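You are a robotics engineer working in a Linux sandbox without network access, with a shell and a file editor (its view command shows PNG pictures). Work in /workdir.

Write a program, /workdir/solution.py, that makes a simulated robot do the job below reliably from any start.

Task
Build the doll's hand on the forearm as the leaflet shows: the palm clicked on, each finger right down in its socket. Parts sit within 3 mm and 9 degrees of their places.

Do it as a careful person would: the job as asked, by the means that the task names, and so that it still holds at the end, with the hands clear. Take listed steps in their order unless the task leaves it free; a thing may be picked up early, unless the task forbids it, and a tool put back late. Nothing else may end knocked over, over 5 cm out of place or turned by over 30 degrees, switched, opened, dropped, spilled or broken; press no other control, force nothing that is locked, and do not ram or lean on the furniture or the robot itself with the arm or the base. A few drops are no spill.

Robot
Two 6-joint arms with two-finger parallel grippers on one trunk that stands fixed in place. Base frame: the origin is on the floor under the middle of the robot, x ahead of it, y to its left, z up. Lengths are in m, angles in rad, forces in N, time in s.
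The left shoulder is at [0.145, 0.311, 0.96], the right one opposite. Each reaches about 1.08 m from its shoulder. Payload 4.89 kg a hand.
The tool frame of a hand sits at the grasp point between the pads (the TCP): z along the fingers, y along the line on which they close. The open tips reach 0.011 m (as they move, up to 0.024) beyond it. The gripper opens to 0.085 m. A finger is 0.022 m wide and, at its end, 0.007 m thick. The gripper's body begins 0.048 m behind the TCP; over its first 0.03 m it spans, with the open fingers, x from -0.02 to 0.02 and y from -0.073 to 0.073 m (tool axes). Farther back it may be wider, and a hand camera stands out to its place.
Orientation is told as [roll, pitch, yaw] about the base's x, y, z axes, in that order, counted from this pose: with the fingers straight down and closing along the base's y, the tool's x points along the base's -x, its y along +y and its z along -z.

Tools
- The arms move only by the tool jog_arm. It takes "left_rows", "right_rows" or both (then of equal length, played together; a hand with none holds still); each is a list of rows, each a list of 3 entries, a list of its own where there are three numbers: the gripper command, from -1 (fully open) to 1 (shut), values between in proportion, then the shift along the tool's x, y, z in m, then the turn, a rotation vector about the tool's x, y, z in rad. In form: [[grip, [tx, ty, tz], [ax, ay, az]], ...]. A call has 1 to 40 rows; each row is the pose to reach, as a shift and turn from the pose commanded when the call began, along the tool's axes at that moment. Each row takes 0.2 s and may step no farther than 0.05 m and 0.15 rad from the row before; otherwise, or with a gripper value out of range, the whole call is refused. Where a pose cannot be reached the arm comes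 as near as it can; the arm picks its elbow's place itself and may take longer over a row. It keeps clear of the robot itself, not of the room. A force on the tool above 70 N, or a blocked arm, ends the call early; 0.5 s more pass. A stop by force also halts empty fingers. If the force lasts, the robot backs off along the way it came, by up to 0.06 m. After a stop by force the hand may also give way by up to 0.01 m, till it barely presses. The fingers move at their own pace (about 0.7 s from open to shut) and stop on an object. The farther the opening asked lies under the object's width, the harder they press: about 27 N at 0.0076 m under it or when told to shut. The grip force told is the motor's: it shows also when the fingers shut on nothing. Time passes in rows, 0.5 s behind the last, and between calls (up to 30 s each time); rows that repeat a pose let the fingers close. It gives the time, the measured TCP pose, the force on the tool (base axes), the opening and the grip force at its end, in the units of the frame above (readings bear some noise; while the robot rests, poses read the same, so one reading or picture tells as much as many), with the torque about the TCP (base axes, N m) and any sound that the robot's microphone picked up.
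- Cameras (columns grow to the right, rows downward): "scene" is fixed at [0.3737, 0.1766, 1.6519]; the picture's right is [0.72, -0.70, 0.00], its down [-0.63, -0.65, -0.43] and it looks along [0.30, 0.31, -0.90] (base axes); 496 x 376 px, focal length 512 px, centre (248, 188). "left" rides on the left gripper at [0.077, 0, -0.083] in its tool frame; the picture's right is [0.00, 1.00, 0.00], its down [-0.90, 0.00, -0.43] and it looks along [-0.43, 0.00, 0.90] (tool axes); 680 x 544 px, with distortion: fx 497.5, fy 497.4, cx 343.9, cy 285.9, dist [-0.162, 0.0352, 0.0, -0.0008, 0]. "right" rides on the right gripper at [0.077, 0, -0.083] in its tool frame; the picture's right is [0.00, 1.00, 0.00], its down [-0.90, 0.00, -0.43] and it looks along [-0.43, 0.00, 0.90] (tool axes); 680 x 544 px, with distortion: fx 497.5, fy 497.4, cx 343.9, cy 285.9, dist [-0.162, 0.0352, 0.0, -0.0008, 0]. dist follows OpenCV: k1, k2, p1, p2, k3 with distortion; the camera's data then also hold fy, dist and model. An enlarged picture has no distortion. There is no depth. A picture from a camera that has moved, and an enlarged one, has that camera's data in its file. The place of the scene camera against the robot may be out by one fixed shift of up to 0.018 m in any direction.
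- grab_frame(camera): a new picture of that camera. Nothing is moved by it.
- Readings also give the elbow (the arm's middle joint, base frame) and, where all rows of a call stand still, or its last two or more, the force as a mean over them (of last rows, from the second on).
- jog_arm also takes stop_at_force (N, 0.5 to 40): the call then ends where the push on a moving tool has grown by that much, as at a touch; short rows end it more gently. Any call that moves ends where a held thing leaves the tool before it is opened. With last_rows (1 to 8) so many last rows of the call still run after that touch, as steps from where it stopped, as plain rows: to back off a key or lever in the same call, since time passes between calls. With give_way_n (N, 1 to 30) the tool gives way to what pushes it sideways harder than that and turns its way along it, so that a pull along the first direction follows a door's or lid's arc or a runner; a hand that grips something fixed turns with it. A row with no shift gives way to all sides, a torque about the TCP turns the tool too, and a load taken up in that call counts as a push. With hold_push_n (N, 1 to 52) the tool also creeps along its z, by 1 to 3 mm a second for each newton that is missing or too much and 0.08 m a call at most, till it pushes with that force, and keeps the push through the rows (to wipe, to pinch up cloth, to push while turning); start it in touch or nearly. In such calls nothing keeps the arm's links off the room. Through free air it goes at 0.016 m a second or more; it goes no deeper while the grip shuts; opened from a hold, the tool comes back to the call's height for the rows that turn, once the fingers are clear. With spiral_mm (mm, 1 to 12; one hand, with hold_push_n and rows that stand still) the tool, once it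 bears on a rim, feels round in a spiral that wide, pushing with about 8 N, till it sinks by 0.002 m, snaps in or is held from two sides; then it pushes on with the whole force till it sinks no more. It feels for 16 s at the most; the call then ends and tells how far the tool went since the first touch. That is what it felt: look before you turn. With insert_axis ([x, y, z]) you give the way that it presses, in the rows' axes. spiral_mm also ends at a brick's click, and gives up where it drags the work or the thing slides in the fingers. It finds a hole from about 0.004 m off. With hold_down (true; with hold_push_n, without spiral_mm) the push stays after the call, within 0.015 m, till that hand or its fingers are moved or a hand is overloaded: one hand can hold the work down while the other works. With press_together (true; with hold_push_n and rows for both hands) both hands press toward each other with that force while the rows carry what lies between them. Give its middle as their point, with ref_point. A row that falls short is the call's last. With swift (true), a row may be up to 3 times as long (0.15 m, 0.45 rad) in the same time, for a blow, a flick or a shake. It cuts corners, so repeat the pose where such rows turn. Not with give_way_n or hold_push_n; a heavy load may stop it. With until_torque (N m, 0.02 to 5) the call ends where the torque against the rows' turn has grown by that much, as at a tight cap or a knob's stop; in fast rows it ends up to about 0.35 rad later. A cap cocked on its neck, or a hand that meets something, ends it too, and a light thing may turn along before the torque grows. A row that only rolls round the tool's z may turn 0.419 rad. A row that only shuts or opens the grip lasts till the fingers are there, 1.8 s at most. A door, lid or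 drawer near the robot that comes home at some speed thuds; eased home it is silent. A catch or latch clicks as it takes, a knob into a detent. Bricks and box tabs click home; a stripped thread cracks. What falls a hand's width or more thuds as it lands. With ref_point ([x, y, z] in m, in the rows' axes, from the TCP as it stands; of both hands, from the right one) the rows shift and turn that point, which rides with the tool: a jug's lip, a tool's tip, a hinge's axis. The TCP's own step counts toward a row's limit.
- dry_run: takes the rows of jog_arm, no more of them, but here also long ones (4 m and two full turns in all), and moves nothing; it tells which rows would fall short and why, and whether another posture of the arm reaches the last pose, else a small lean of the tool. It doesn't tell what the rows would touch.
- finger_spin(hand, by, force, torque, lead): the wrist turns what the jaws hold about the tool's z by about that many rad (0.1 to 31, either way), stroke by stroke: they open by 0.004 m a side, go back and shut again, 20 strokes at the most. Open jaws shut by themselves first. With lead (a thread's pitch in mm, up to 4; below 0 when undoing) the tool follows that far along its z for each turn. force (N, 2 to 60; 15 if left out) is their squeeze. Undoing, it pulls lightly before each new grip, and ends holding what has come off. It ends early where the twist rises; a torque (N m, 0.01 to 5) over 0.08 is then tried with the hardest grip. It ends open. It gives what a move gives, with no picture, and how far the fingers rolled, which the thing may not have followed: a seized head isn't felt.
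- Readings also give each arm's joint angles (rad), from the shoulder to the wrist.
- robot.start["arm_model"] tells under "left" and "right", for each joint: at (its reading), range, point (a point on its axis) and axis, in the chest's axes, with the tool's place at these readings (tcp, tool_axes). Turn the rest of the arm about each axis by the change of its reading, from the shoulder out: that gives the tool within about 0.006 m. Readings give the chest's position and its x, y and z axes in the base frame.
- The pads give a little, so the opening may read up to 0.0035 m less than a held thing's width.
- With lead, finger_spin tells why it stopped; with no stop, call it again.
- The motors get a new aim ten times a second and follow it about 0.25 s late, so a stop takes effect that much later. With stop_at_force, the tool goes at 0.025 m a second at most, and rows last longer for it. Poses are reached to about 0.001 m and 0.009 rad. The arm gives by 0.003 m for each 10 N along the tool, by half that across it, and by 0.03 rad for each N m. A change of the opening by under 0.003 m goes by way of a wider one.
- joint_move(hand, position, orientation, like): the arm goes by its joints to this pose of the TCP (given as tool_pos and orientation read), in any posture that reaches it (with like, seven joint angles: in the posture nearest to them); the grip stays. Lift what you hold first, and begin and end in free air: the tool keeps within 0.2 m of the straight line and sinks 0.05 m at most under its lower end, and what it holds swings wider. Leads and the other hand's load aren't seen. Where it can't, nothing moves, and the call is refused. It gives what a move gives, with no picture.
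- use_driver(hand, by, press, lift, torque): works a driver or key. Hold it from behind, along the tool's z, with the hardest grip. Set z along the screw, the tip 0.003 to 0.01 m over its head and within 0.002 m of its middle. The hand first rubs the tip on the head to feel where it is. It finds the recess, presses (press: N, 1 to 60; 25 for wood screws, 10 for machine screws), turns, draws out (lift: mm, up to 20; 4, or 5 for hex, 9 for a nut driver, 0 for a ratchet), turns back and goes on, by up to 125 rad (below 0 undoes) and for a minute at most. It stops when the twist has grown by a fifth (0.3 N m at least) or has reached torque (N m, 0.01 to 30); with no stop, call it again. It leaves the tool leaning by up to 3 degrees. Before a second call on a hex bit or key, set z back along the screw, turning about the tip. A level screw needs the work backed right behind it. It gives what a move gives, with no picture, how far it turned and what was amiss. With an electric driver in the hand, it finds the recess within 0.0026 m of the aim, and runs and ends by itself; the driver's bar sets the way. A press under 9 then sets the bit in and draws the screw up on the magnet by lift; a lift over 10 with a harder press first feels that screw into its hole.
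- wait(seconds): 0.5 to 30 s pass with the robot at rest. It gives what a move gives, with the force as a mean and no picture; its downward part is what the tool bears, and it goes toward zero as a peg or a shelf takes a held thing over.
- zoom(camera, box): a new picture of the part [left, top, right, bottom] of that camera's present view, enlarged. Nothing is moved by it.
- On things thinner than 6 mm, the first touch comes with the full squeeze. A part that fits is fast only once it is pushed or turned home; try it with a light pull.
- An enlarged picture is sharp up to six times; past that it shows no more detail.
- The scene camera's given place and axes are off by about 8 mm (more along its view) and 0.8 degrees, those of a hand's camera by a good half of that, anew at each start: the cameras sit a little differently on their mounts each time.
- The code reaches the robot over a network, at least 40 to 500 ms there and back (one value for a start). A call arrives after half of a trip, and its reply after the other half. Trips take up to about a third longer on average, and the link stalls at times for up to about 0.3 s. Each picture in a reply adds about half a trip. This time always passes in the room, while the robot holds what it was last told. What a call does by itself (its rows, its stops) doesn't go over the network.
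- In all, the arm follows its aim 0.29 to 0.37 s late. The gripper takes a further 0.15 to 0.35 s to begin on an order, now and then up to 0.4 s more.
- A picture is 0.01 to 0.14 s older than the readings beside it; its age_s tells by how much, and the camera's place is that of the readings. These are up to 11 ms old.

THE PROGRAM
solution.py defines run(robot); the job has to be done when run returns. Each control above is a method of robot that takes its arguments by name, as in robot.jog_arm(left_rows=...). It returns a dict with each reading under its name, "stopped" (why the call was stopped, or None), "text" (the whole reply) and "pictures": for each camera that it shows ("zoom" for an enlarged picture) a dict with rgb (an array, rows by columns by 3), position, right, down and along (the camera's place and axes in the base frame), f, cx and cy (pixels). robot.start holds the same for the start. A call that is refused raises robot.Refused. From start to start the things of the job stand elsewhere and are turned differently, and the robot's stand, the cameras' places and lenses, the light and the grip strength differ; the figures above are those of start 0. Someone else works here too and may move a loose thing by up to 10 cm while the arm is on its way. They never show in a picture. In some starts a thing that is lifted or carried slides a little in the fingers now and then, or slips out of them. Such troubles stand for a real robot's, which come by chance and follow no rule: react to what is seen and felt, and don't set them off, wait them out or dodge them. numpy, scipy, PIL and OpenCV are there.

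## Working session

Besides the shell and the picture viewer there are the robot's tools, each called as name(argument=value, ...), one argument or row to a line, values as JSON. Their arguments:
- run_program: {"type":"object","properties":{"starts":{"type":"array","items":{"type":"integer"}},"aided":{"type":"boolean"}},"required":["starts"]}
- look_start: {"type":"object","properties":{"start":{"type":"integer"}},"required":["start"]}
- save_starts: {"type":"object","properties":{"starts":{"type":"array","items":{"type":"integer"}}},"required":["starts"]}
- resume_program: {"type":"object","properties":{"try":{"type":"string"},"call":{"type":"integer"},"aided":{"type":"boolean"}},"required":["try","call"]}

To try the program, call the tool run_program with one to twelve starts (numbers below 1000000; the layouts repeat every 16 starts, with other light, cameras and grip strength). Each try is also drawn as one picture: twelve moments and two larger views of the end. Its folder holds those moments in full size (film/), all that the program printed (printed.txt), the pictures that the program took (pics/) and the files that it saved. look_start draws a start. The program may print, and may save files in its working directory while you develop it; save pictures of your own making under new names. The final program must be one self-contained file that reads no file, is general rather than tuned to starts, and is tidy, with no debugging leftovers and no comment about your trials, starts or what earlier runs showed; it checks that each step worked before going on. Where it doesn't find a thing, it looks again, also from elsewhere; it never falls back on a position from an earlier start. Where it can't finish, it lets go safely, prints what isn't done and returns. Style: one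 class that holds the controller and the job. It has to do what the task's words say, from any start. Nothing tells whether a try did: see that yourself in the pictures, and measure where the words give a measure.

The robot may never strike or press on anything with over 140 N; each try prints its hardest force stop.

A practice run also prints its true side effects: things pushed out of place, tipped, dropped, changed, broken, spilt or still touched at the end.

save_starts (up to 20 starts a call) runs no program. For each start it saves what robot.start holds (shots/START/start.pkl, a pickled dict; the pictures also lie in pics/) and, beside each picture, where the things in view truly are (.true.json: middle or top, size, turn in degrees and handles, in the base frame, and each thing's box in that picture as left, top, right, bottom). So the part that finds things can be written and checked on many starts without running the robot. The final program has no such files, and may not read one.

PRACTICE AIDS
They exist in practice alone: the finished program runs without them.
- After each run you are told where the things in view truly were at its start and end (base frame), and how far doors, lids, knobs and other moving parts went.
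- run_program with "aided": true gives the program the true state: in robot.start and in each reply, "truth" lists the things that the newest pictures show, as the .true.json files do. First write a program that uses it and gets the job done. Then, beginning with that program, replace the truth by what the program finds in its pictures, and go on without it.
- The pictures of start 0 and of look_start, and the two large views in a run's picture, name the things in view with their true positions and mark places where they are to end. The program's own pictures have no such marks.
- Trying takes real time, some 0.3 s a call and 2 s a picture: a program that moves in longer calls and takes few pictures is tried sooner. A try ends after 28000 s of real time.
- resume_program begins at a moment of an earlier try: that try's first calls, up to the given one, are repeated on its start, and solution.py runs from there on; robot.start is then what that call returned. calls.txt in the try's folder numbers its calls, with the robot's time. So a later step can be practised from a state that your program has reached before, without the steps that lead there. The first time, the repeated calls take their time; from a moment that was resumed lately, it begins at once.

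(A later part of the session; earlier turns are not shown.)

```bash
cd /workdir; sed -n 730,1020p dev/core.py; cat dev/tail.py dev/mk.sh dev/show.sh dev/res.py
```

```text
        else:
            self.last_seen[part.name] = apply(part.pose, part.middle)
        return part.pose is not None

    def locate(self, part):
        """Finds a part: where it was last seen, else on a sweep of the bench, else on one from another side."""
        if part.pose is not None and self.inspect(part, apply(part.pose, part.middle)):
            return
        likely = self.last_seen.get(part.name, apply(self.stand.pose, [-0.12 if part.kind == 'finger' else 0.14, 0.04, 0]))
        for yaw in (0, -1.3, 1.3):
            part.false_leads = []
            for place in self.places(likely, 0.17, 0.4):
                self.fly(self.view(place, 0.38, 0.35, yaw))
                picture = self.snap(place, 1.4)
                self.take_stock([picture])
                while part.pose is not None:
                    if self.inspect(part, apply(part.pose, part.middle)):
                        return
                    self.take_stock([picture])
        raise LookupError(f'the {part.name} is nowhere to be seen')

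    # Planning

    def crowding(self, tool, grip, obstacles, way):
        """The cost of little room around the gripper, on its way to a tool pose and when it leaves along a way."""
        corners = np.array([corner for box in grip.boxes for corner in product(*box.T)])
        room = 4 * (min(apply(tool, corners * [1, side, 1])[:, 2].min() for side in (1, -1)) - self.bench)
        back = tool @ shift(0, 0, -0.04)
        obstacles = obstacles[norm(obstacles - back[:3, 3], axis=1) < 0.2]
        for pose in (tool, shift(*way / 2) @ tool, shift(*way) @ tool, back, shift(0, 0, 0.04) @ back):
            if room < MM:
                return np.inf
            points = apply(inv(pose), obstacles)
            points[:, 1] = np.abs(points[:, 1])
            outside = np.maximum(grip.boxes[:, :1] - points, (points - grip.boxes[:, 1:]) * [1, 1, 4])
            room = outside.max(2).min(initial=room)
        return 8 * ramp(room, 6 * MM, 0) ** 2 if room >= MM else np.inf

    def cheapest(self, poses, extra, grip, obstacles, limit):
        """Of several poses of a part, the one that is easiest to reach with a grip: (cost, pose), or (limit, None)."""
        tools = [pose @ grip.pose for pose in poses]
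        costs = [self.effort(tool) + 0.2 * self.effort(shift(0, 0, max(0, self.bench + 0.26 - tool[2, 3])) @ tool) + extra(tool)
                 for tool in tools]
        best = limit, None
        for i in np.argsort(costs):
            if costs[i] < best[0]:
                best = min(best, (costs[i] + self.crowding(tools[i], grip, obstacles, self.way_out(poses[i])), poses[i]), key=first)
        return best

    def way_out(self, pose):
        return 0.04 * (pose[:3, 2] if pose[2, 2] > 0.3 else np.array([0, 0, 1]))

    def plan(self, part, goals):
        """The cheapest grasp that both takes the part and puts it at one of the goals: (grip, start, goal) or None."""
        obstacles = np.vstack(self.clouds(part))
        starts = [part.pose @ spin for spin in part.turns]
        if part.kind == 'hoop' and part.pose[2, 2] < 0.5:
            starts += [start @ shift(*2 * part.middle) @ DOWN for start in starts]

        def tried(tool):
            return sum(6 * ramp(norm(tool - failed), 0.8, 0) for failed in self.failed_grasps)

        def askew(tool):
            return 0 if part is self.cuff else 1.5 * (1 - tool[:2, 0] @ self.stand.pose[:2, 0])

        least, best = np.inf, None
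        for grip in sorted(part.grips, key=lambda grip: grip.cost):
            if grip.cost < least:
                take, start = self.cheapest(starts, tried, grip, obstacles, least - grip.cost)
                put, goal = self.cheapest(goals, askew, grip, obstacles, least - grip.cost - take) if start is not None else (0, None)
                if goal is not None:
                    least, best = grip.cost + take + put, (grip, start, goal)
        return best

    def resting_places(self, part, rolls):
        """Poses on free spots, rolled from upright by one of the angles, for a part that must be set down and taken anew."""
        spots = [np.r_[apply(part.pose, part.middle)[:2], self.bench]]
        if self.board.pose is not None:
            spots += [apply(self.board.pose, [0, y * MM, 8 * MM]) for y in (-45, -15, 15)]
        obstacles = np.vstack(self.clouds(part))
        free = [spot for spot in spots if norm((obstacles[obstacles[:, 2] > spot[2] + 3 * MM] - spot)[:, :2], axis=1).min() > 0.04]
        rests = [spin @ turn(roll * DEG, 0, 0) for roll in rolls for spin in spins(12)]
        return [shift(*spot - np.r_[apply(rest, part.middle)[:2], apply(rest, part.skin)[:, 2].min()]) @ rest
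                for spot in free for rest in rests]

    # Handling a part

    def offset(self, part, pose):
        """Height over its seat, distance from the seat's axis and angle of a part at a pose."""
        error = inv(self.seat(part)) @ pose
        slant = norm(rotvec(error)) if part is self.palm else np.arccos(min(abs(error[2, 2]), 1))
        point = part.middle if part.kind == 'hoop' else np.array([0, 0, PEG * MM / 2])
        miss = apply(error, point) - point
        return miss[2], norm(miss[:2]), slant

    def sits(self, part):
        height, aside, slant = self.offset(part, part.pose)
        return height < 2 * MM and aside < 2.5 * MM and slant < 11 * DEG

    def grasp(self, part, grip, start):
        """Checks the part's place from close by, goes down on it gently and shuts the gripper."""
        self.failed_grasps.append(start @ grip.pose)
        self.set_opening(grip.opening, 1)
        self.fly(start @ grip.pose @ shift(0, 0, -0.04))
        quality, pose = self.refit(part, [self.snap(apply(part.pose, part.middle), 3)], (1.5, 1.5, 0.3, 1, 1, 2))
        if quality < 0.3 or norm(apply(pose, part.middle) - apply(part.pose, part.middle)) > 4 * MM:
            raise Setback(f'the {part.name} is not where it was')
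        start, part.pose = pose @ inv(part.pose) @ start, pose
        tool = start @ grip.pose
        self.creep(tool @ shift(0, 0, -0.03))
        self.creep(tool)
        self.set_opening(0, 4)
        if not -4 < self.opening - grip.width < 2.5:
            self.let_go(grip)
            raise Setback(f'the gripper missed the {part.name}')
        miss = (inv(self.tool) @ tool)[:3, 3] * [1, 0, 1]
        self.held = SimpleNamespace(part=part, grip=grip, pose=shift(*miss) @ inv(grip.pose), taken=start)

    def let_go(self, grip):
        self.held = None
        self.set_opening(grip.opening)
        self.move(self.aim @ shift(0, 0, -0.05), 0.02, rest=2)
        self.grip = -1.0

    def lift(self):
        way = self.way_out(self.held.taken)
        self.move(shift(*0.5 * way) @ self.aim, 0.004)

    def track_held(self, picture):
        """Refits the held part, which may have slid between the pads."""
        part, pose = self.held.part, self.tool @ self.held.pose
        axes = self.tool @ shift(0, 0, 0.017)
        quality, pose = max((self.fit([picture], part.shape, pose, (0.05, 0.3, 4, 0.5, 2, 0.5), axes, (3, 2, 1.2, 0.8, 0.8),
                                      axes @ shift(0, 0, slid * MM) @ inv(axes) @ pose) for slid in (0, 4, 8)),
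                            key=first)
        if quality > 0.3:
            self.held.pose = inv(self.tool) @ pose

    def holding_at(self, goal, height):
        """The tool pose that has the held part at a height over a goal."""
        return goal @ shift(0, 0, height) @ inv(self.held.pose)

    def look_over_stand(self, goal):
        """From above, checks where the stand is and how the part lies in the hand."""
        for _ in range(3):
            (heading, _, _, roll), _ = self.posture(self.stand.pose @ self.holding_at(goal, 0))
            top = apply(self.stand.pose, [0, 0, 0.1])
            self.fly(self.view(top + apply(turn(0, 0, heading + roll), [0.05, 0, 0]), 0.2, 0.42, roll))
            picture = self.snap((top + apply(self.tool @ self.held.pose, self.held.part.middle)) / 2, 1.7)
            self.track_held(picture)
            if self.track_stand([picture]):
                return
            self.follow_stand()
        raise Setback('the stand is not to be seen past the held part')

    def push_home(self, goal):
        """Presses the held part toward its seat, giving way sideways. Tells whether it got there."""
        part = self.held.part
        self.sounds = ''
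        for feel in ({'give_way_n': 1}, {'spiral_mm': 2.5}):
            self.jog([self.aim] * 28, hold_push_n=part.push, insert_axis=(-self.held.pose[:3, 2]).tolist(), **feel)
            height = (inv(self.stand.pose @ goal) @ self.tool @ self.held.pose)[2, 3]
            if 'snap' in self.sounds if part is self.palm else height < (2 if part.kind == 'finger' else 8) * MM:
                return True
        return height < 2 * MM

    def insert(self, goal):
        """Brings the held part over its seat, looks at both once more and puts it in."""
        part = self.held.part
        self.look_over_stand(goal)
        self.fly(self.holding_at(self.stand.pose @ goal, part.entry + 0.045))
        for _ in range(3):
            self.creep(self.holding_at(self.stand.pose @ goal, part.entry + 7 * MM))
            picture = self.snap(apply(self.tool @ self.held.pose, part.middle / 2), 2.2)
            self.track_held(picture)
            if not self.track_stand([picture], 2):
                self.look_over_stand(goal)
                self.fly(self.holding_at(self.stand.pose @ goal, part.entry + 0.045))
                continue
            self.creep(self.holding_at(self.stand.pose @ goal, part.entry + 3 * MM))
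            if self.push_home(goal):
                return
        self.move(self.holding_at(self.stand.pose @ goal, part.entry + 0.03), 0.015)
        raise Setback(f'the {part.name} does not go in')

    def set_down(self, goal):
        part = self.held.part
        self.fly(self.holding_at(goal, 0.03))
        self.track_held(self.snap(apply(self.tool @ self.held.pose, part.middle), 2.2))
        self.creep(self.holding_at(goal, 0.015))
        self.move(self.holding_at(goal, -2 * MM), 0.003, stop_at_force=4)
        part.pose = self.tool @ self.held.pose
        self.let_go(self.held.grip)

    def check(self, latest):
        """Looks at the hand from its flat side and marks which parts sit where they belong."""
        yaw = self.front_yaw()
        centre = apply(self.stand.pose, [0.008, 0, 0.125 if self.palm.done else 0.09])
        self.fly(self.view(centre, 0.26, 0.85, yaw if abs(yaw) < 1.8 else wrap(yaw + np.pi)))
        picture = self.snap(centre, 2.2)
        if not self.track_stand([self.hide(picture, [apply(self.seat(latest), latest.skin)])]):
            self.follow_stand()
            latest.pose = self.seat(latest)
            return
        for part in self.parts:
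            if part is latest or part.done and part not in (self.cuff, self.palm):
                seat = self.seat(part)
                pictures = self.behind_parts([picture], part, self.palm, self.cuff)
                problem = pictures, [p for p in part.shape if p.kind != 'hole'], seat, (0.7, 0.7, 5, 4, 4, 2), seat @ shift(0, 0, 6 * MM)
                quality, part.pose = max((self.fit(*problem, np.geomspace(4, part.coarseness, 5), seat @ shift(0, 0, height * MM))
                                          for height in (0, 6, 12)), key=first)
                part.done = quality > 0.3 and self.sits(part)

    def build(self, part):
        """One try at a part, from wherever it is."""
        self.locate(part)
        height, aside, slant = self.offset(part, part.pose)
        if part is not self.palm and self.sits(part):
            part.done = True
            return
        plan = self.plan(part, [self.seat(part) @ spin for spin in part.turns])
        direct = plan is not None
        for rolls in ([0], [90, -90])[part.kind == 'finger':]:
            plan = plan or self.plan(part, self.resting_places(part, rolls))
        if not plan:
            raise Setback(f'there is no room to take the {part.name}')
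        grip, start, goal = plan
        self.grasp(part, grip, start)
        if direct and height < part.entry - 2 * MM and aside < 3 * MM and slant < 11 * DEG:
            self.push_home(inv(self.stand.pose) @ shift(*(self.seat(part) - start)[:3, 3]) @ start)
        else:
            self.lift()
            if not direct:
                return self.set_down(goal)
            self.insert(inv(self.stand.pose) @ goal)
        self.let_go(grip)
        self.check(part)

    def recover(self):
        """After a setback: puts back what is held and makes sure of the stand."""
        if self.held:
            self.set_down(self.held.taken)
        self.follow_stand()

    def get_bearings(self):
        self.find_stand()
        self.calibrate()
        self.find_front()

    def attempt(self, step, *arguments):
        try:
            step(*arguments)
            return True
        except (Setback, self.robot.Refused) as trouble:
            print(f'Setback: {trouble}')
            return False

    def build_hand(self):
        self.park_right_arm()
        if not any(self.attempt(self.get_bearings) for _ in range(4)):
            raise LookupError('the stand could not be made out')
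        tries = {part.name: 0 for part in self.parts}
        while part := next((part for part in self.parts if not part.done), None):
            tries[part.name] += 1
            if tries[part.name] > 7:
                raise LookupError(f'the {part.name} could not be put in place')
            if not self.attempt(self.build, part):
                any(self.attempt(self.recover) for _ in range(2))
            elif part.done:
                self.failed_grasps = []

    def run(self):
        try:
            self.build_hand()
            print('The hand is built.')
        except LookupError as trouble:
            print(f'Stopped: {trouble}. Not done:', ', '.join(part.name for part in self.parts if not part.done))
        if self.held:
            self.attempt(self.let_go, self.held.grip)
        self.attempt(self.move, shift(0, 0, 0.03) @ self.aloft(self.aim))


def run(robot):
    HandBuilder(robot).run()


# ---------------------------------------------------------------- development only
import base64, sys, time, pickle, traceback, builtins
np.set_printoptions(suppress=True, precision=1, linewidth=200)
OUT = None
HOOKS = {}
MAXCALLS = 900
RESUME = None
MAIN = lambda B: B.run()


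def dbg(*a):
    print(*a, file=OUT, flush=True)


class Spy:
    def __init__(s, robot):
        s.robot, s.start, s.Refused, s.n, s.T, s.t, s.log, s.B = robot, robot.start, robot.Refused, 0, {}, 0, [], None
        s.note(robot.start)
        s.states = {}

    def note(s, r):
        s.t = r.get('t', s.t)
        for t in r.get('truth') or []:
            s.T[t['name']] = dict(t, at=s.t)

    def __getattr__(s, name):
        def call(**kw):
            if s.n >= MAXCALLS:
                raise RuntimeError('call budget')
            s.states[s.n] = s.B.state()
            try:
                r = getattr(s.robot, name)(**kw)
            except s.Refused as e:
                dbg('      REFUSED', name, e)
                raise
            s.n += 1
            s.note(r)
            B = s.B
            chain = '/'.join(f.name for f in traceback.extract_stack()[:-1] if hasattr(HandBuilder, f.name) and f.name not in ('run', 'build_hand', 'attempt', 'snap', 'jog'))
            if r.get('pictures') and name in ('zoom', 'grab_frame'):
                p = dict(next(iter(r['pictures'].values())))
                p['jpg'] = cv2.imencode('.jpg', p.pop('rgb')[..., ::-1], [cv2.IMWRITE_JPEG_QUALITY, 93, cv2.IMWRITE_JPEG_SAMPLING_FACTOR, cv2.IMWRITE_JPEG_SAMPLING_FACTOR_444])[1]
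                s.log.append(dict(n=s.n, tag=chain, pic=p, tool=B.tool.copy(), op=B.opening / 1e3, T={k: dict(v) for k, v in s.T.items()}, t=s.t, before=B.state(), part=B.now))
                dbg(f'    #{s.n} t={s.t:.0f} PIC[{len(s.log) - 1}] {chain}')
            elif name == 'jog_arm' and 'left_rows' in kw:
                row = kw['left_rows'][-1]
                goal = B.aim @ shift(*row[1]) @ turn(*row[2])
                tool = shift(*r['left_tool_pos'])
                tool[:3, :3] = Rotation.from_euler('xyz', r['left_orientation']).as_matrix() @ DOWN[:3, :3]
                e = inv(goal) @ tool
                opt = {k: v for k, v in kw.items() if k not in ('left_rows', 'insert_axis')}
                dbg(f'    #{s.n} t={s.t:.0f} {chain.split("/", 1)[-1]} x{len(kw["left_rows"])} at', tool[:3, 3] * 1e3, 'rpy', np.degrees(r['left_orientation']).round(), 'err', e[:3, 3] * 1e3, (rotvec(e) * 1e3).round(),
                    'F', r['left_force'], 'op', r['left_opening'], opt or '', r['stopped'] or '', r.get('heard') or '')
                if 'hold_push_n' in kw or norm(e[:3, 3]) > 0.01 and not opt:
                    dbg('       TEXT', r['text'].split('left_tool_pos')[0][:400].replace('\n', ' | '), r['left_joint angles'])
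            else:
                dbg(f'    #{s.n} t={s.t:.0f} {name}', r.get('stopped') or '')
            return r
        return call


class Dev(HandBuilder):
    now = ''

    def items(s):
        return (s.stand, s.board, s.rack, *s.parts)

    def state(s):
        return dict(mount=s.mount.copy(), tint=s.tint, bench=s.bench, items={i.name: (None if i.pose is None else i.pose.copy(), i.done) for i in s.items()},
                    held=s.held and (s.held.part.name, s.held.pose.copy(), s.held.grip, s.held.taken), grip=s.grip, aim=s.aim.copy(), last_seen=dict(s.last_seen))

    def restore(s, S, reply):
        s.read(reply)
        s.mount, s.tint, s.bench, s.aim, s.grip, s.last_seen = S['mount'], S['tint'], S['bench'], s.tool, S.get('grip', 1), S.get('last_seen', {})
        for i in s.items():
            i.pose, i.done = S['items'][i.name]
        if S['held']:
            part = next(p for p in s.parts if p.name == S['held'][0])
            s.held = SimpleNamespace(part=part, pose=S['held'][1], grip=S['held'][2] if len(S['held']) > 2 else part.grips[0], taken=S['held'][3] if len(S['held']) > 2 else part.pose)
        s.park_right_arm = s.get_bearings = lambda: None

    def truth(s, item):
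        key = {'red finger': 'thumb', 'board': 'parts board', 'rack': 'finger rack'}.get(item.name, item.name.split()[0])
        return next((t for k, t in s.robot.T.items() if key in k), None)

    def err(s, item, pose):
        t = s.truth(item)
        if pose is None:
            return 'None'
        c = apply(pose, [0.0037 * (item.name == 'palm'), 0, (t['size'][2] / 2 if t else 0)])
        mine = 'tilt %.0f yaw %.0f' % (np.arccos(np.clip(pose[2, 2], -1, 1)) / DEG, np.arctan2(pose[1, 0], pose[0, 0]) / DEG)
        return f"{(c - t['centre']) * 1e3} {mine} (true {t['tilt']} {t['yaw']:.0f} age {s.robot.t - t['at']:.0f})" if t else f'{c * 1e3} {mine}'

    def build(s, part):
        s.now = part.name
        dbg('=====', part.name)
        super().build(part)

    def attempt(s, step, *a):
        try:
            step(*a)
            return True
        except (Setback, s.robot.Refused) as e:
            dbg('  SETBACK', e)
            print(f'#{s.robot.n} setback: {e}')
            return False

    def fit(s, *a, **k):
        s.q, pose = super().fit(*a, **k)
        s.qs = getattr(s, 'qs', [])[-8:] + [round(s.q, 2)]
        return s.q, pose


def after(name, say):
    def method(s, *a, **k):
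        t0 = time.process_time()
        r = getattr(HandBuilder, name)(s, *a, **k)
        try:
            dbg(f'  {name} [{time.process_time() - t0:.1f}s]', say(s, r, *a, **k))
        except Exception as e:
            dbg('  ', name, 'say failed', repr(e))
        if s.robot.log:
            s.robot.log[-1]['after'] = s.state()
        if name in HOOKS:
            HOOKS[name](s, r, *a)
        return r
    if hasattr(HandBuilder, name):
        setattr(Dev, name, method)


after('find_stand', lambda s, r: (s.err(s.stand, s.stand.pose), s.tint))
after('calibrate', lambda s, r: f'{s.err(s.stand, s.stand.pose)} mount {s.mount[:3, 3] * 1e3} {rotvec(s.mount) * 1e3} q {s.qs[-5:]}')
after('find_front', lambda s, r: s.err(s.stand, s.stand.pose))
after('follow_stand', lambda s, r: s.err(s.stand, s.stand.pose))
after('track_stand', lambda s, r, *a: f'{r} q {s.q:.2f} {s.err(s.stand, s.stand.pose)}')
after('track_held', lambda s, r, *a: f'q {s.qs[-3:]} in hand {s.held.pose[:3, 3] * 1e3} moved {(s.held.pose @ s.held.grip.pose)[:3, 3] * 1e3} {rotvec(s.held.pose @ s.held.grip.pose) / DEG} vs truth {s.err(s.held.part, s.tool @ s.held.pose)}')
after('take_stock', lambda s, r, *a, **k: '\n' + '\n'.join(f'        {i.name}: {s.err(i, i.pose)}' for i in s.items()[1:] if not i.done and i.pose is not None))
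after('inspect', lambda s, r, part, *a: f'{part.name} {s.err(part, part.pose)}')
after('plan', lambda s, r, part, goals: r and f'cost {r[0].cost:.1f} opening {r[0].opening} in part {r[0].pose[:3, 3] * 1e3} z {r[0].pose[:3, 2].round(2).tolist()} take {s.posture(r[1] @ r[0].pose)[0] / DEG} put {s.posture(r[2] @ r[0].pose)[0] / DEG}')
after('grasp', lambda s, r, part, *a: f'op {s.opening:.1f} {s.err(part, s.tool @ s.held.pose)}')
after('push_home', lambda s, r, goal: f'{r} at {(inv(s.stand.pose @ goal) @ s.tool @ s.held.pose)[:3, 3] * 1e3} {s.sounds}')
after('check', lambda s, r, *a: '\n' + '\n'.join(f'        {p.name}: done {p.done} offset {np.array(s.offset(p, p.pose)) / [MM, MM, DEG]} {s.err(p, p.pose)}' for p in s.parts if p.pose is not None and (p.done or p is a[0])) + f' q {s.qs}')


def run(robot):
    global OUT
    OUT = open('dbg.txt', 'w')
    spy = Spy(robot)
    if RESUME:
        spy.start, S, spy.n = pickle.loads(base64.b64decode(RESUME))
        spy.start['pictures']['left']['rgb'] = np.zeros((544, 680, 3), np.uint8)
    B = spy.B = Dev(spy)
    try:
        if RESUME:
            B.restore(S, robot.start if 'left_tool_pos' in robot.start else robot.wait(seconds=0.5))
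        MAIN(B)
    except Exception:
        dbg(traceback.format_exc())
        print(traceback.format_exc()[-200:])
    print(f'calls {spy.n} pictures {len(spy.log)} t {spy.t:.0f} cpu {time.process_time():.0f}')
    pickle.dump(spy.log, open('log.pkl', 'wb'))
    start = {k: v for k, v in spy.start.items() if k not in ('pictures', 'truth')}
    start['pictures'] = {'left': {k: v for k, v in spy.start['pictures']['left'].items() if k != 'rgb'}}
    pickle.dump((start, spy.states), open('states.pkl', 'wb'))
#!/bin/bash
# mk.sh [extra files]: solution.py = core + tail + extras
cd /workdir/dev; cat core.py tail.py "$@" > ../solution.py; python3 -m py_compile ../solution.py; rm -rf ../__pycache__
#!/bin/bash
# show.sh run [from] [to]: condensed log
f=$(ls -d /workdir/runs/$1*/dbg.txt | head -1)
awk -v a=${2:-0} -v b=${3:-99999} '{ if (match($0,/^    #[0-9]+/)) n=substr($0,6,RLENGTH-5)+0; if (n>=a && n<=b) print }' $f | grep -vE '^    #.*(fly/move|settle|set_opening x1 )' | grep -E -v "${X:-^XXX}" | cut -c1-${W:-215} | sed 's/build\/build\///; s/build\///'
# res.py run call [pic index] -> x_res.py
import sys,os,base64
from k import *
run,call=sys.argv[1],int(sys.argv[2]); d='/workdir/runs/'+run
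if os.path.exists(d+'/states.pkl'):
    start,states=pickle.load(open(d+'/states.pkl','rb')); S=states[call]
else:
    s0=Fake(int(run.split('start')[1])%16).start
    start={k:v for k,v in s0.items() if k not in('pictures','truth')}; start['pictures']={'left':{k:v for k,v in s0['pictures']['left'].items() if k!='rgb'}}
    S=load(run)[int(sys.argv[3])]['after']
open('x_res.py','w').write('RESUME = %r\n'%base64.b64encode(pickle.dumps((start,S,call))).decode())
print({k:v[1] for k,v in S['items'].items()},S['held'] and S['held'][0])
```

```bash
cd /workdir; X='^XXX' dev/show.sh 017_start11 50 110 | head -120; ls runs/017_start11; cat dev/k.py
```

```text
    #52 t=121 grasp/fly/creep/move x12 at [784.8 -24.7 817.7] rpy [  -1.    1. -131.] err [ 0.4  0.7 -0.7] [ 2.  2. -1.] F [0.4, 0.7, 0.0] op 0.0262 {'stop_at_force': 6}  
    #53 t=121 PIC[18] grasp
    #54 t=123 grasp/creep/move x4 at [784.7 -23.3 808. ] rpy [  -0.   -0. -131.] err [ 0.5 -0.  -0.9] [ 1.  0. -5.] F [-0.3, -0.3, 0.4] op 0.0262 {'stop_at_force': 6}  
    #55 t=126 grasp/creep/move x6 at [784.9 -23.3 777.9] rpy [  -0.   -0. -131.] err [ 0.7  0.2 -0.8] [ 1.  0. -5.] F [0.1, -0.5, 0.2] op 0.0262 {'stop_at_force': 6}  
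    #56 t=128 grasp/set_opening x4 at [784.9 -23.4 777.9] rpy [  -0.   -0. -132.] err [ 0.4  0.2 -0.6] [1. 0. 4.] F [0.7, -0.8, -0.3] op 0.0162   
  grasp [0.1s] op 16.2 [-0.1 -0.1  0.2] tilt 0 yaw 48 (true 0 48 age 0)
    #57 t=130 lift/move x7 at [784.3 -22.8 798. ] rpy [  -0.   -0. -132.] err [ 0.3 -0.7 -0.6] [1. 0. 3.] F [0.5, -0.2, 0.0] op 0.0162   
    #60 t=138 PIC[19] insert/look_over_stand
  track_held [0.1s] q [0.72, 0.72, 0.72] in hand [-0.5 -0.3 49.7] moved [-0.7 -0.2  2.9] [0.2 0.3 0. ] vs truth [ 0.1 -0.4 -2. ] tilt 1 yaw -161 (true 1 -161 age 0)
  track_stand [0.0s] True q 0.91 [-0.2  0.2  1. ] tilt 0 yaw -162 (true 0 -162 age 0)
    #62 t=142 insert/creep/move x7 at [823.4 205.3 893.9] rpy [ 0. -0. 18.] err [ 1.  -0.6  0. ] [-1. -0. -1.] F [-0.1, 0.2, 0.3] op 0.0162 {'stop_at_force': 6}  
    #63 t=142 PIC[20] insert
  track_held [0.1s] q [0.61, 0.29, 0.3] in hand [-0.5 -0.  48.1] moved [-0.6 -0.1  1.2] [-0.   0.1  0.1] vs truth [ 0.5 -0.6 -0.2] tilt 0 yaw -162 (true 0 -162 age 0)
  track_stand [0.0s] True q 0.78 [-0.5  0.3  1. ] tilt 0 yaw -162 (true 0 -162 age 0)
    #64 t=144 insert/creep/move x3 at [824.  205.6 888.3] rpy [ 0. -0. 18.] err [ 0.1 -0.5 -0. ] [-5. -4. -1.] F [0.0, 0.3, -0.9] op 0.0162 {'stop_at_force': 6}  
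    #65 t=150 insert/push_home x28 at [823.9 206.2 869.8] rpy [ 0. -0. 18.] err [ 0.   0.2 18.5] [-1.  0. -1.] F [0.0, -0.5, 18.2] op 0.0162 {'hold_push_n': 18, 'give_way_n': 1}  snap
       TEXT t: 150.2 |  [0.103, 0.831, 0.0, 1.091, 1.923, 1.573, 0.414]
  push_home [0.0s] True at [-0.  -0.2 -0.5] snap
    #66 t=152 let_go/set_opening x3 at [823.9 206.2 869.8] rpy [ 0. -0. 18.] err [ 0. -0.  0.] [ 0. -0.  0.] F [0.2, -0.5, -0.6] op 0.0259   
    #67 t=154 let_go/move x6 at [822.4 205.8 909.7] rpy [ 0.  0. 18.] err [ 1.5  0.2 10.1] [-5. 10.  0.] F [-0.3, -0.3, 0.6] op 0.0259   
       TEXT t: 154.3 |  [0.105, 0.799, 0.0, 1.037, 1.827, 1.574, 0.415]
  SETBACK the arm was held up
    #69 t=156 PIC[21] recover/follow_stand
  track_stand [0.1s] True q 0.28 [-0.1 -0.2  1. ] tilt 0 yaw -163 (true 0 -162 age 0)
  follow_stand [0.2s] [-0.1 -0.2  1. ] tilt 0 yaw -163 (true 0 -162 age 0)
===== palm
    #71 t=159 PIC[22] locate/inspect/look_twice
    #73 t=161 PIC[23] locate/inspect/look_twice
  take_stock [0.3s] 
        board: [ 0.5 -0.7  0.3] tilt 0 yaw -133 (true 0 -133 age 0)
        ring: [-2.2  0.4  7.6] tilt 18 yaw -180 (true 0 -22 age 0)
  inspect [0.4s] palm None
    #75 t=164 PIC[24] locate
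  take_stock [4.6s] 
        board: [ 0.  -0.9  0.3] tilt 0 yaw -133 (true 0 -133 age 0)
        red finger: [   0.1 -331.4  -14.8] tilt 99 yaw 48 (true 0 -146 age 0)
        ring: [-2.2  0.4  7.6] tilt 18 yaw -180 (true 0 -22 age 0)
    #77 t=170 PIC[25] locate
  take_stock [4.0s] 
        board: [ 0.3 -0.8  0.3] tilt 0 yaw -133 (true 0 -133 age 0)
        palm: [  54.5 -255.7 -100.3] tilt 106 yaw -104 (true 0 -162 age 0)
        red finger: [   0.1 -331.4  -14.8] tilt 99 yaw 48 (true 0 -146 age 0)
        ring: [-1.7 -2.1  7.3] tilt 16 yaw -177 (true 0 -22 age 0)
    #79 t=176 PIC[26] locate/inspect/look_twice
    #81 t=178 PIC[27] locate/inspect/look_twice
  take_stock [0.2s] 
        board: [ 0.3 -0.8  0.3] tilt 0 yaw -133 (true 0 -133 age 0)
        red finger: [   0.1 -331.4  -14.8] tilt 99 yaw 48 (true 0 -146 age 0)
        ring: [-1.7 -2.1  7.3] tilt 16 yaw -177 (true 0 -22 age 0)
  inspect [1.4s] palm None
  take_stock [3.3s] 
        board: [ 0.3 -0.8  0.3] tilt 0 yaw -133 (true 0 -133 age 0)
        red finger: [   0.1 -331.4  -14.8] tilt 99 yaw 48 (true 0 -146 age 0)
        ring: [-1.6 -2.2  7.1] tilt 15 yaw -174 (true 0 -22 age 0)
    #83 t=185 PIC[28] locate
  take_stock [3.8s] 
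        board: [ 0.3 -0.8  0.3] tilt 0 yaw -133 (true 0 -133 age 0)
        palm: [ 112.8 -213.1 -100.1] tilt 115 yaw -28 (true 0 -162 age 0)
        red finger: [   0.1 -331.4  -14.8] tilt 99 yaw 48 (true 0 -146 age 0)
        ring: [-1.6 -2.2  7.1] tilt 15 yaw -174 (true 0 -22 age 0)
    #85 t=191 PIC[29] locate/inspect/look_twice
    #87 t=193 PIC[30] locate/inspect/look_twice
  take_stock [1.2s] 
        board: [ 0.3 -0.8  0.3] tilt 0 yaw -133 (true 0 -133 age 0)
        ring: [-1.6 -2.2  7.1] tilt 15 yaw -174 (true 0 -22 age 0)
  inspect [1.3s] palm None
  take_stock [3.2s] 
        board: [ 0.3 -0.8  0.3] tilt 0 yaw -133 (true 0 -133 age 0)
        ring: [-1.6 -2.2  7.1] tilt 15 yaw -174 (true 0 -22 age 0)
    #89 t=201 PIC[31] locate
  take_stock [4.3s] 
        board: [-0.2 -1.4  0.3] tilt 0 yaw -133 (true 0 -133 age 0)
        palm: [-114.7 -251.2  -99.9] tilt 110 yaw -11 (true 0 -162 age 0)
        ring: [-2.7  0.6  6.7] tilt 15 yaw -174 (true 0 -22 age 0)
    #91 t=208 PIC[32] locate/inspect/look_twice
    #93 t=210 PIC[33] locate/inspect/look_twice
  take_stock [0.3s] 
        board: [-0.2 -1.4  0.3] tilt 0 yaw -133 (true 0 -133 age 0)
        ring: [-2.7  0.6  6.7] tilt 15 yaw -174 (true 0 -22 age 0)
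  inspect [0.4s] palm None
  take_stock [4.1s] 
        board: [-0.2 -1.4  0.3] tilt 0 yaw -133 (true 0 -133 age 0)
        ring: [-2.6  0.5  6.3] tilt 15 yaw -173 (true 0 -22 age 0)
    #95 t=217 PIC[34] locate
  take_stock [4.4s] 
        board: [-0.1  0.5  0.3] tilt 0 yaw -133 (true 0 -133 age 0)
        palm: [ 62.8  -1.2 -84.4] tilt 3 yaw -159 (true 0 -162 age 0)
        pink finger: [ 1.6  0.6 -1.7] tilt 1 yaw -2 (true 0 -146 age 0)
        green finger: [ 1.1 -0.9 -1.6] tilt 0 yaw 12 (true 0 -146 age 0)
        purple finger: [ 1.4  0.1 -1.3] tilt 1 yaw 5 (true 0 -146 age 0)
        ring: [-2.6  0.5  6.3] tilt 15 yaw -173 (true 0 -22 age 0)
    #97 t=226 PIC[35] locate/inspect/look_twice
    #99 t=228 PIC[36] locate/inspect/look_twice
  take_stock [0.5s] 
        board: [-0.1  0.5  0.3] tilt 0 yaw -133 (true 0 -133 age 0)
        pink finger: [ 1.6  0.6 -1.7] tilt 1 yaw -2 (true 0 -146 age 0)
        red finger: [ 0.4 -0.4 -0.5] tilt 1 yaw -3 (true 0 -146 age 0)
        green finger: [-0.5 -1.2 -0.4] tilt 0 yaw 11 (true 0 -146 age 0)
        purple finger: [ 1.4  0.1 -1.3] tilt 1 yaw 5 (true 0 -146 age 0)
        ring: [-2.6  0.5  6.3] tilt 15 yaw -173 (true 0 -22 age 0)
  inspect [5.6s] palm None
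  take_stock [2.9s] 
        board: [-0.1  0.5  0.3] tilt 0 yaw -133 (true 0 -133 age 0)
        pink finger: [ 1.8  0.3 -1.7] tilt 1 yaw -2 (true 0 -146 age 0)
        red finger: [ 0.4 -0.4 -0.5] tilt 1 yaw -3 (true 0 -146 age 0)
        green finger: [ 0.5 -0.9 -0.5] tilt 0 yaw 11 (true 0 -146 age 0)
        purple finger: [ 1.7  0.2 -1.4] tilt 1 yaw 5 (true 0 -146 age 0)
        ring: [-2.6  0.5  6.3] tilt 15 yaw -173 (true 0 -22 age 0)
    #101 t=241 PIC[37] locate
  take_stock [3.9s] 
        board: [-0.1  0.5  0.3] tilt 0 yaw -133 (true 0 -133 age 0)
        pink finger: [ 1.8  0.3 -1.7] tilt 1 yaw -2 (true 0 -146 age 0)
        red finger: [ 0.4 -0.4 -0.5] tilt 1 yaw -3 (true 0 -146 age 0)
        green finger: [ 0.5 -0.9 -0.5] tilt 0 yaw 11 (true 0 -146 age 0)
        purple finger: [ 1.7  0.2 -1.4] tilt 1 yaw 5 (true 0 -146 age 0)
        ring: [-2.6  0.5  6.3] tilt 15 yaw -173 (true 0 -22 age 0)
    #103 t=249 PIC[38] locate
  take_stock [4.1s] 
        board: [-0.1  0.5  0.3] tilt 0 yaw -133 (true 0 -133 age 0)
        pink finger: [ 1.8  0.3 -1.7] tilt 1 yaw -2 (true 0 -146 age 0)
calls.txt
dbg.txt
film
film.png
log.pkl
pics
printed.txt
solution.py
states.pkl
import sys,time,json,glob,re,pickle; sys.path.insert(0,'/workdir/dev')
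from core import *
from sheet import sheet
np.set_printoptions(suppress=True,precision=2,linewidth=170)
class Fake:
    class Refused(Exception): pass
    def __init__(s,k=0): s.start=pickle.load(open(f'/workdir/shots/{k}/start.pkl','rb'))
_L={}
def load(n):
    if n not in _L:
        d=sorted(glob.glob(f'/workdir/runs/{n}') or glob.glob(f'/workdir/runs/{n}*'))[0]
        _L[n]=pickle.load(open(d+'/log.pkl','rb'))
        fs=sorted(glob.glob(d+'/pics/*_zoom.png'),key=lambda f:int(f.split('/')[-1].split('_')[0])); zs=[e for e in _L[n] if e['pic']['f']>0 and not e['tag'].endswith('find_stand')]
        if len(fs)==len(zs):
            for e,f in zip(zs,fs): e['file']=f
    return _L[n]
def rgb(e):
    p=e['pic']
    if 'png' in p: return cv2.imdecode(p['png'],1)
    if 'rgb' in p: return p['rgb']
    return (cv2.imread(e['file']) if 'file' in e else cv2.imdecode(p['jpg'],1))[...,::-1].copy()
def items(B): return (B.stand,B.board,B.rack,*B.parts)
def named(B,name): return next(i for i in items(B) if i.name.startswith(name))
def restore(e,when='before',cls=None):
    B=(cls or HandBuilder)(Fake()); S=e.get(when,e['before']); B.mount,B.tint,B.bench=S['mount'],S['tint'],S['bench']; B.tool=B.aim=e['tool']; B.opening=e['op']*1e3
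    for i in items(B):
        if i.name in S['items']: i.pose,i.done=S['items'][i.name]
    if S['held']: B.held=SimpleNamespace(part=named(B,S['held'][0]),pose=S['held'][1])
    return B
def pic(B,e):
    d=dict(e['pic']); d['rgb']=rgb(e); p=B.develop(d); p.rgb=d['rgb']; op=e['op']*1e3
    return B.hide(p,[apply(e['tool']@side,list(product(*box.T))) for box in gripper_boxes(op,op)[:3] for side in spins(2)])
def tr(T,item):
    key={'red finger':'thumb','board':'parts board','rack':'finger rack'}.get(item.name,item.name.split()[0])
    return next((t for k,t in T.items() if key in k),None)
def err(T,item,pose):
    t=tr(T,item)
    if pose is None: return 'None'
    if t is None: return '%s'%(pose[:3,3]*1e3)
    c=apply(pose,[0.0037*(item.name=='palm'),0,t['size'][2]/2])
    return '%s tilt %.0f/%d yaw %.0f/%d'%(((c-t['centre'])*1e3).round(1),np.arccos(np.clip(pose[2,2],-1,1))/DEG,t['tilt'],np.arctan2(pose[1,0],pose[0,0])/DEG,t['yaw'])
def draw(B,p,things,gain=1.3):
    im=np.clip(p.rgb*gain,0,255).astype(np.uint8).copy(); im[p.hidden>0,2]=160
    for shape,pose in things:
        if pose is None: continue
        for c,P,px,n in B.outline(p,shape,pose):
            for q in px: cv2.circle(im,(int(q[0]*16),int(q[1]*16)),20,(0,255,0) if c not in('green','teal') else (255,0,255),-1,cv2.LINE_AA,4)
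    return im
def overlay(e,when='after'):
    B=restore(e,when); p=pic(B,e)
    th=[(i.shape,B.tool@B.held.pose if B.held and B.held.part is i else i.pose) for i in items(B)]
    return draw(B,p,th)
if __name__=='__main__':   # k.py run:idx,idx-idx run:regex ... [cols w]
    S=[]; num=[int(a) for a in sys.argv[1:] if a.isdigit()]
    for a in sys.argv[1:]:
        if ':' not in a: continue
        n,q=a.split(':'); L=load(n)
        if q[0].isdigit():
            for r in q.split(','):
                r=[int(x) for x in r.split('-')]; S+=[(n,i,L[i]) for i in range(r[0],r[-1]+1)]
        else: S+=[(n,i,e) for i,e in enumerate(L) if re.search(q,e['part']+' '+e['tag'])]
    raw='raw' in sys.argv
    sheet([np.clip(rgb(e)*1.3,0,255).astype(np.uint8) if raw else overlay(e) for _,_,e in S[:24]],[f"{n}:{i} {e['part']} {e['tag'].split('/')[-1]}" for n,i,e in S],cols=num[0] if num else 3,w=num[1] if len(num)>1 else 560,flip=True)
```

```bash
cd /workdir; for r in 017_start0 017_start1 017_start2 017_start23; do echo == $r; grep -E -A9 '^  check' runs/$r/dbg.txt | grep -E 'done|q \[' | tail -32 | cut -c1-200 | grep -E 'q \[|ring|red'; done
```

```text
== 017_start0
        pink finger: done True offset [1.2 0.1 2.4] [-0.2  0.6  1.1] tilt 21 yaw -112 (true 22 -35 age 0) q [0.66, 0.26, 0.81, 0.81, 0.72, 0.72, 0.77, 0.78, 0.34]
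        red finger: done True offset [1.  0.3 4.6] [0.5 0.5 0.5] tilt 47 yaw -112 (true 47 -42 age 0) q [0.55, 0.73, 0.73, 0.73, 0.77, 0.32, 0.83, 0.82, 0.31]
        red finger: done True offset [0.7 0.3 4.8] [ 0.3 -0.8  0.3] tilt 47 yaw -112 (true 47 -41 age 0)
        green finger: done True offset [-0.1  0.3  1. ] [ 0.   0.1 -0.4] tilt 10 yaw -112 (true 10 -59 age 0) q [0.8, 0.8, 0.35, 0.84, 0.82, 0.31, 0.71, 0.71, 0.48]
        red finger: done True offset [0.9 0.2 4.9] [ 0.4 -0.7  0.5] tilt 47 yaw -112 (true 47 -39 age 0)
        yellow finger: done True offset [-0.8  0.2  2.4] [ 1.6 -0.5 -1.1] tilt 2 yaw -112 (true 0 -65 age 0) q [0.83, 0.82, 0.34, 0.78, 0.78, 0.44, 0.63, 0.62, 0.34]
        red finger: done True offset [0.8 0.3 5.6] [ 0.4 -0.6  0.3] tilt 48 yaw -112 (true 47 -37 age 0)
        purple finger: done True offset [-0.1  0.2  1.4] [ 0.2 -0.   0.1] tilt 12 yaw -112 (true 12 -59 age 0) q [0.79, 0.79, 0.44, 0.67, 0.65, 0.35, 0.75, 0.75, 0.42]
        red finger: done True offset [0.9 0.3 5.2] [ 0.2 -0.3  0.5] tilt 47 yaw -112 (true 47 -37 age 0)
        ring: done True offset [-0.2  0.8  0.9] [0.3 0.4 0. ] tilt 1 yaw -112 (true 8 -136 age 0) q [0.6, 0.36, 0.35, 0.8, 0.79, 0.43, 0.4, 0.31, 0.31]
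== 017_start1
        pink finger: done True offset [-0.5  0.1  1.5] [ 1.3 -1.5 -1.1] tilt 22 yaw -123 (true 21 -65 age 0) q [0.76, 0.77, 0.84, 0.84, 0.75, 0.75, 0.8, 0.8, 0.37]
        red finger: done True offset [0.6 0.4 5.1] [-0.2 -0.8 -0.3] tilt 47 yaw -123 (true 47 -54 age 0) q [0.54, 0.75, 0.75, 0.8, 0.81, 0.34, 0.85, 0.85, 0.36]
        red finger: done True offset [0.6 0.3 5. ] [-0.1 -0.5 -0.3] tilt 47 yaw -123 (true 47 -54 age 0)
        green finger: done True offset [-0.6  0.1  1.3] [ 1.1 -1.6 -1.3] tilt 10 yaw -123 (true 10 -70 age 0) q [0.82, 0.82, 0.43, 0.83, 0.83, 0.32, 0.78, 0.77, 0.44]
        red finger: done True offset [0.5 0.3 5.3] [-0.  -0.6 -0.3] tilt 47 yaw -123 (true 47 -54 age 0)
        yellow finger: done True offset [-0.7  0.4  2.1] [ 1.2 -1.1 -1.3] tilt 2 yaw -123 (true 0 -58 age 0) q [0.84, 0.83, 0.3, 0.79, 0.79, 0.47, 0.68, 0.67, 0.39]
        red finger: done True offset [0.9 0.4 4.3] [-0.5 -0.5  0.2] tilt 46 yaw -123 (true 47 -53 age 0)
        purple finger: done True offset [0.1 0.3 0.8] [ 0.4 -1.1 -0.1] tilt 12 yaw -123 (true 12 -72 age 0) q [0.79, 0.79, 0.46, 0.69, 0.68, 0.4, 0.84, 0.84, 0.54]
        red finger: done True offset [0.6 0.3 5.4] [-0.2 -0.5 -0.2] tilt 47 yaw -123 (true 47 -53 age 0)
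        ring: done True offset [-0.6  0.3  0.3] [ 0.5 -0.4  0.3] tilt 1 yaw -123 (true 2 46 age 0) q [0.6, 0.4, 0.4, 0.85, 0.85, 0.53, 0.49, 0.33, 0.31]
== 017_start2
        pink finger: done True offset [-0.5  0.2  1.9] [ 1.2  0.4 -1. ] tilt 22 yaw -98 (true 21 -46 age 0) q [0.63, 0.26, 0.8, 0.79, 0.71, 0.71, 0.82, 0.81, 0.37]
        red finger: done True offset [1.6 0.2 4. ] [ 0.2 -0.6  1.1] tilt 45 yaw -98 (true 47 -25 age 0) q [0.53, 0.69, 0.69, 0.83, 0.82, 0.37, 0.84, 0.84, 0.33]
        red finger: done True offset [1.4 0.2 3.9] [-0.3 -0.5  1. ] tilt 45 yaw -99 (true 47 -23 age 0)
        green finger: done True offset [-0.1  0.2  0.9] [ 0.6  0.1 -0.7] tilt 11 yaw -98 (true 10 -47 age 0) q [0.85, 0.85, 0.41, 0.85, 0.84, 0.36, 0.86, 0.86, 0.47]
        red finger: done True offset [1.5 0.1 4.1] [-0.2 -0.6  1.1] tilt 45 yaw -99 (true 47 -21 age 0)
        yellow finger: done True offset [-0.3  0.5  1.4] [ 1.   0.2 -0.7] tilt 1 yaw -98 (true 0 -57 age 0) q [0.85, 0.84, 0.33, 0.88, 0.87, 0.47, 0.74, 0.75, 0.42]
        red finger: done True offset [1.5 0.1 4.2] [-0.2 -0.4  1.1] tilt 45 yaw -98 (true 47 -20 age 0)
        purple finger: done True offset [1.8 0.1 4.3] [-0.6 -0.   1.5] tilt 16 yaw -98 (true 17 -53 age 0) q [0.86, 0.86, 0.45, 0.74, 0.74, 0.4, 0.83, 0.82, 0.77]
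        red finger: done True offset [1.4 0.1 4.3] [-0.2 -0.7  1. ] tilt 46 yaw -98 (true 47 -20 age 0)
        ring: done True offset [-0.7  0.5  0.8] [ 0.5 -0.1  0.4] tilt 1 yaw -98 (true 2 116 age 0) q [0.66, 0.44, 0.43, 0.84, 0.85, 0.76, 0.61, 0.55, 0.41]
== 017_start23
        pink finger: done True offset [1.1 0.5 4.8] [-0.3 -0.5  0.1] tilt 25 yaw -99 (true 26 -44 age 0) q [0.7, 0.22, 0.82, 0.82, 0.74, 0.74, 0.85, 0.85, 0.4]
        red finger: done True offset [1.1 0.2 4.1] [-1.1 -0.8  0.6] tilt 46 yaw -99 (true 47 -34 age 0) q [0.55, 0.73, 0.73, 0.84, 0.84, 0.43, 0.85, 0.84, 0.33]
        red finger: done True offset [0.9 0.2 4.2] [-1.3 -0.6  0.4] tilt 46 yaw -99 (true 47 -36 age 0)
        green finger: done True offset [-0.6  0.   1.3] [ 0.3 -1.2 -1.1] tilt 10 yaw -99 (true 10 -43 age 0) q [0.84, 0.85, 0.42, 0.85, 0.84, 0.32, 0.85, 0.85, 0.48]
        red finger: done True offset [1.1 0.1 4. ] [-1.4 -0.6  0.7] tilt 46 yaw -99 (true 47 -37 age 0)
        yellow finger: done True offset [-0.8  0.1  2. ] [ 0.5 -0.5 -1.2] tilt 2 yaw -99 (true 0 -62 age 0) q [0.84, 0.84, 0.35, 0.84, 0.84, 0.49, 0.74, 0.73, 0.43]
        red finger: done True offset [1.2 0.3 4.3] [-1.8 -0.8  0.7] tilt 46 yaw -99 (true 47 -40 age 0)
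        purple finger: done True offset [-0.   0.2  2.1] [-1.5 -0.   0.1] tilt 13 yaw -99 (true 12 -57 age 0) q [0.85, 0.85, 0.49, 0.75, 0.74, 0.43, 0.85, 0.85, 0.55]
        red finger: done True offset [1.1 0.2 4.5] [-1.3 -0.8  0.7] tilt 46 yaw -99 (true 47 -40 age 0)
        ring: done True offset [-0.1  0.3  0.7] [-1.1 -0.5  1. ] tilt 1 yaw -99 (true 4 115 age 0) q [0.64, 0.41, 0.4, 0.86, 0.84, 0.53, 0.49, 0.34, 0.33]
```

```bash
cd /workdir; grep -n '===== ring' runs/017_start0/dbg.txt; W=260 dev/show.sh 017_start0 195 260 | grep -vE 'finger: done|^        (board|rack)' | tail -70; cat runs/017_start0/printed.txt
```

```text
373:===== ring
392:===== ring
    #195 t=453 let_go/move x6 at [663.  346.6 954.6] rpy [  3. -12.  52.] err [-0.4  0.3  2.3] [-1. -1. -0.] F [0.1, 0.0, 1.0] op 0.0182   
    #198 t=460 PIC[52] check
  track_stand [0.1s] True q 0.74 [-0.2 -0.3  1.2] tilt 0 yaw -112 (true 0 -113 age 0)
  check [0.3s] 
        cuff: done True offset [-0.   0.3  1.3] [-0.5  0.6  0.2] tilt 1 yaw -112 (true 0 -48 age 0)
        palm: done True offset [0.7 0.4 0.9] [-1.2  0.4  1. ] tilt 1 yaw -113 (true 0 -112 age 0)
===== ring
    #200 t=466 locate/inspect/look_twice/fly/creep/move x3 at [763.7 242.1 960.4] rpy [ 0.  6. -4.] err [0.2 0.2 1.9] [-2.  3. -1.] F [0.3, -0.4, 0.0] op 0.0847 {'stop_at_force': 6}  
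    #201 t=466 PIC[53] locate/inspect/look_twice
    #203 t=469 PIC[54] locate/inspect/look_twice
  take_stock [0.0s] 
        ring: [ 0.7  0.4 -1.7] tilt 6 yaw -123 (true 0 141 age 0)
  inspect [0.6s] ring [ 0.7  0.4 -1.7] tilt 6 yaw -123 (true 0 141 age 0)
  plan [0.8s] None
  plan [0.8s] None
  plan [0.8s] None
  SETBACK there is no room to take the ring
    #205 t=475 PIC[55] recover/follow_stand
  track_stand [0.3s] True q 0.07 [ 0.5 -0.1  1.2] tilt 0 yaw -112 (true 0 -113 age 0)
  follow_stand [0.4s] [ 0.5 -0.1  1.2] tilt 0 yaw -112 (true 0 -113 age 0)
===== ring
    #207 t=478 PIC[56] locate/inspect/look_twice
    #210 t=482 PIC[57] locate/inspect/look_twice
  take_stock [0.0s] 
        ring: [ 0.3  0.5 -1. ] tilt 1 yaw -3 (true 0 141 age 0)
  inspect [0.6s] ring [ 0.3  0.5 -1. ] tilt 1 yaw -3 (true 0 141 age 0)
  plan [1.0s] cost 3.9 opening 23.6 in part [ 0.   0.  26.7] z [0.0, 0.0, -1.0] take [-8.1 -0.7 -0.1 -9.4] put [ 8.4 -0.3  0.4 59.2]
    #213 t=495 grasp/fly/creep/move x24 at [792.7 182.1 795.2] rpy [  0.  -0. -18.] err [-2.8  1.2  0.5] [-0.  5.  5.] F [-0.4, -0.1, -1.5] op 0.024 {'stop_at_force': 6}  
    #214 t=495 PIC[58] grasp
    #215 t=497 grasp/creep/move x4 at [788.9 181.1 785.6] rpy [ -0.  -2. -17.] err [ 0.  -0.5  0.1] [ 2. -6. -5.] F [-0.6, 0.4, -0.3] op 0.024 {'stop_at_force': 6}  
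    #216 t=500 grasp/creep/move x6 at [789.4 180.5 756.8] rpy [ -0.  -2. -17.] err [ 0.3 -0.8 -1.1] [ 2. -6. -5.] F [-0.6, 0.2, 0.3] op 0.024 {'stop_at_force': 6}  
    #217 t=502 grasp/set_opening x4 at [789.4 180.5 756.9] rpy [ -0.  -2. -17.] err [ 0.2 -0.6 -0.9] [ 3. -4. -4.] F [-0.2, 0.4, -0.4] op 0.014   
  grasp [0.1s] op 14.0 [ 0.5 -0.  -1. ] tilt 2 yaw -17 (true 0 141 age 0)
    #218 t=504 lift/move x7 at [787.7 180.6 775.8] rpy [ -0.  -2. -17.] err [ 1.2 -0.9  0.4] [ 0. -2. -3.] F [-0.6, 0.9, 0.4] op 0.014   
    #221 t=511 PIC[59] insert/look_over_stand
  track_held [0.0s] q [0.85, 0.86, 0.86] in hand [-1.   0.2 28.6] moved [0.8 0.2 2. ] [-0.  -3.9 -0. ] vs truth [ 0.2  1.  -1.7] tilt 3 yaw 72 (true 3 -130 age 0)
  track_stand [0.1s] True q 0.90 [0.7 0.1 1.2] tilt 0 yaw -112 (true 0 -113 age 0)
    #223 t=516 insert/creep/move x7 at [681.1 379.6 948.9] rpy [ 0.  3. 68.] err [-0.5 -1.4 -1.1] [-1. -3.  1.] F [0.5, 0.3, -1.6] op 0.014 {'stop_at_force': 6}  
    #224 t=516 PIC[60] insert
  track_held [0.0s] q [0.76, 0.76, 0.77] in hand [-1.  -0.2 28.7] moved [ 0.7 -0.2  2.1] [ 0.1 -3.8  0. ] vs truth [ 1.1  0.9 -1.8] tilt 1 yaw 68 (true 5 -134 age 0)
  track_stand [0.1s] True q 0.69 [ 0.1 -0.2  1.2] tilt 0 yaw -113 (true 0 -113 age 0)
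    #225 t=518 insert/creep/move x3 at [678.8 380.3 943.9] rpy [ 0.  4. 68.] err [-0.9  0.3  0. ] [-2.  6. -6.] F [0.4, 0.5, -0.1] op 0.014 {'stop_at_force': 6}  
    #226 t=524 insert/push_home x28 at [678.7 379.8 899.6] rpy [ 0.  4. 68.] err [-2.8  0.  44.3] [-2.  5. -5.] F [-0.6, 0.2, -1.2] op 0.014 {'hold_push_n': 4, 'give_way_n': 1}  
       TEXT t: 524.0 |  [-0.175, 0.426, 0.0, 1.686, 2.073, 1.518, 1.009]
  push_home [0.0s] True at [-0.2  0.2  0.6] 
    #227 t=526 let_go/set_opening x3 at [678.7 379.8 899.6] rpy [ 0.  4. 67.] err [0. 0. 0.] [ 0. -0.  9.] F [0.4, -0.4, 0.3] op 0.0242   
    #228 t=528 let_go/move x6 at [681.3 383.3 950. ] rpy [ 0.  4. 67.] err [-1.  -0.9 -0.6] [ 0. -0.  7.] F [0.5, 0.2, 0.0] op 0.0242   
    #231 t=536 PIC[61] check
  track_stand [0.1s] True q 0.74 [-0.3 -0.1  1.2] tilt 0 yaw -112 (true 0 -113 age 0)
  check [0.3s] 
        cuff: done True offset [-0.   0.4  1.3] [-0.5  0.6  0.2] tilt 1 yaw -112 (true 0 -48 age 0)
        palm: done True offset [0.7 0.5 0.9] [-1.2  0.4  1. ] tilt 1 yaw -113 (true 0 -112 age 0)
        ring: done True offset [-0.2  0.8  0.9] [0.3 0.4 0. ] tilt 1 yaw -112 (true 8 -136 age 0) q [0.6, 0.36, 0.35, 0.8, 0.79, 0.43, 0.4, 0.31, 0.31]
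    #232 t=537 move x1 at [ 594.5  414.4 1012.7] rpy [  0. -23. -23.] err [-0.9  1.  -0.9] [-2.  0.  0.] F [1.0, 0.5, 0.4] op 0.0854   
#203 setback: there is no room to take the ring
The hand is built.
calls 232 pictures 62 t 537 cpu 25
```

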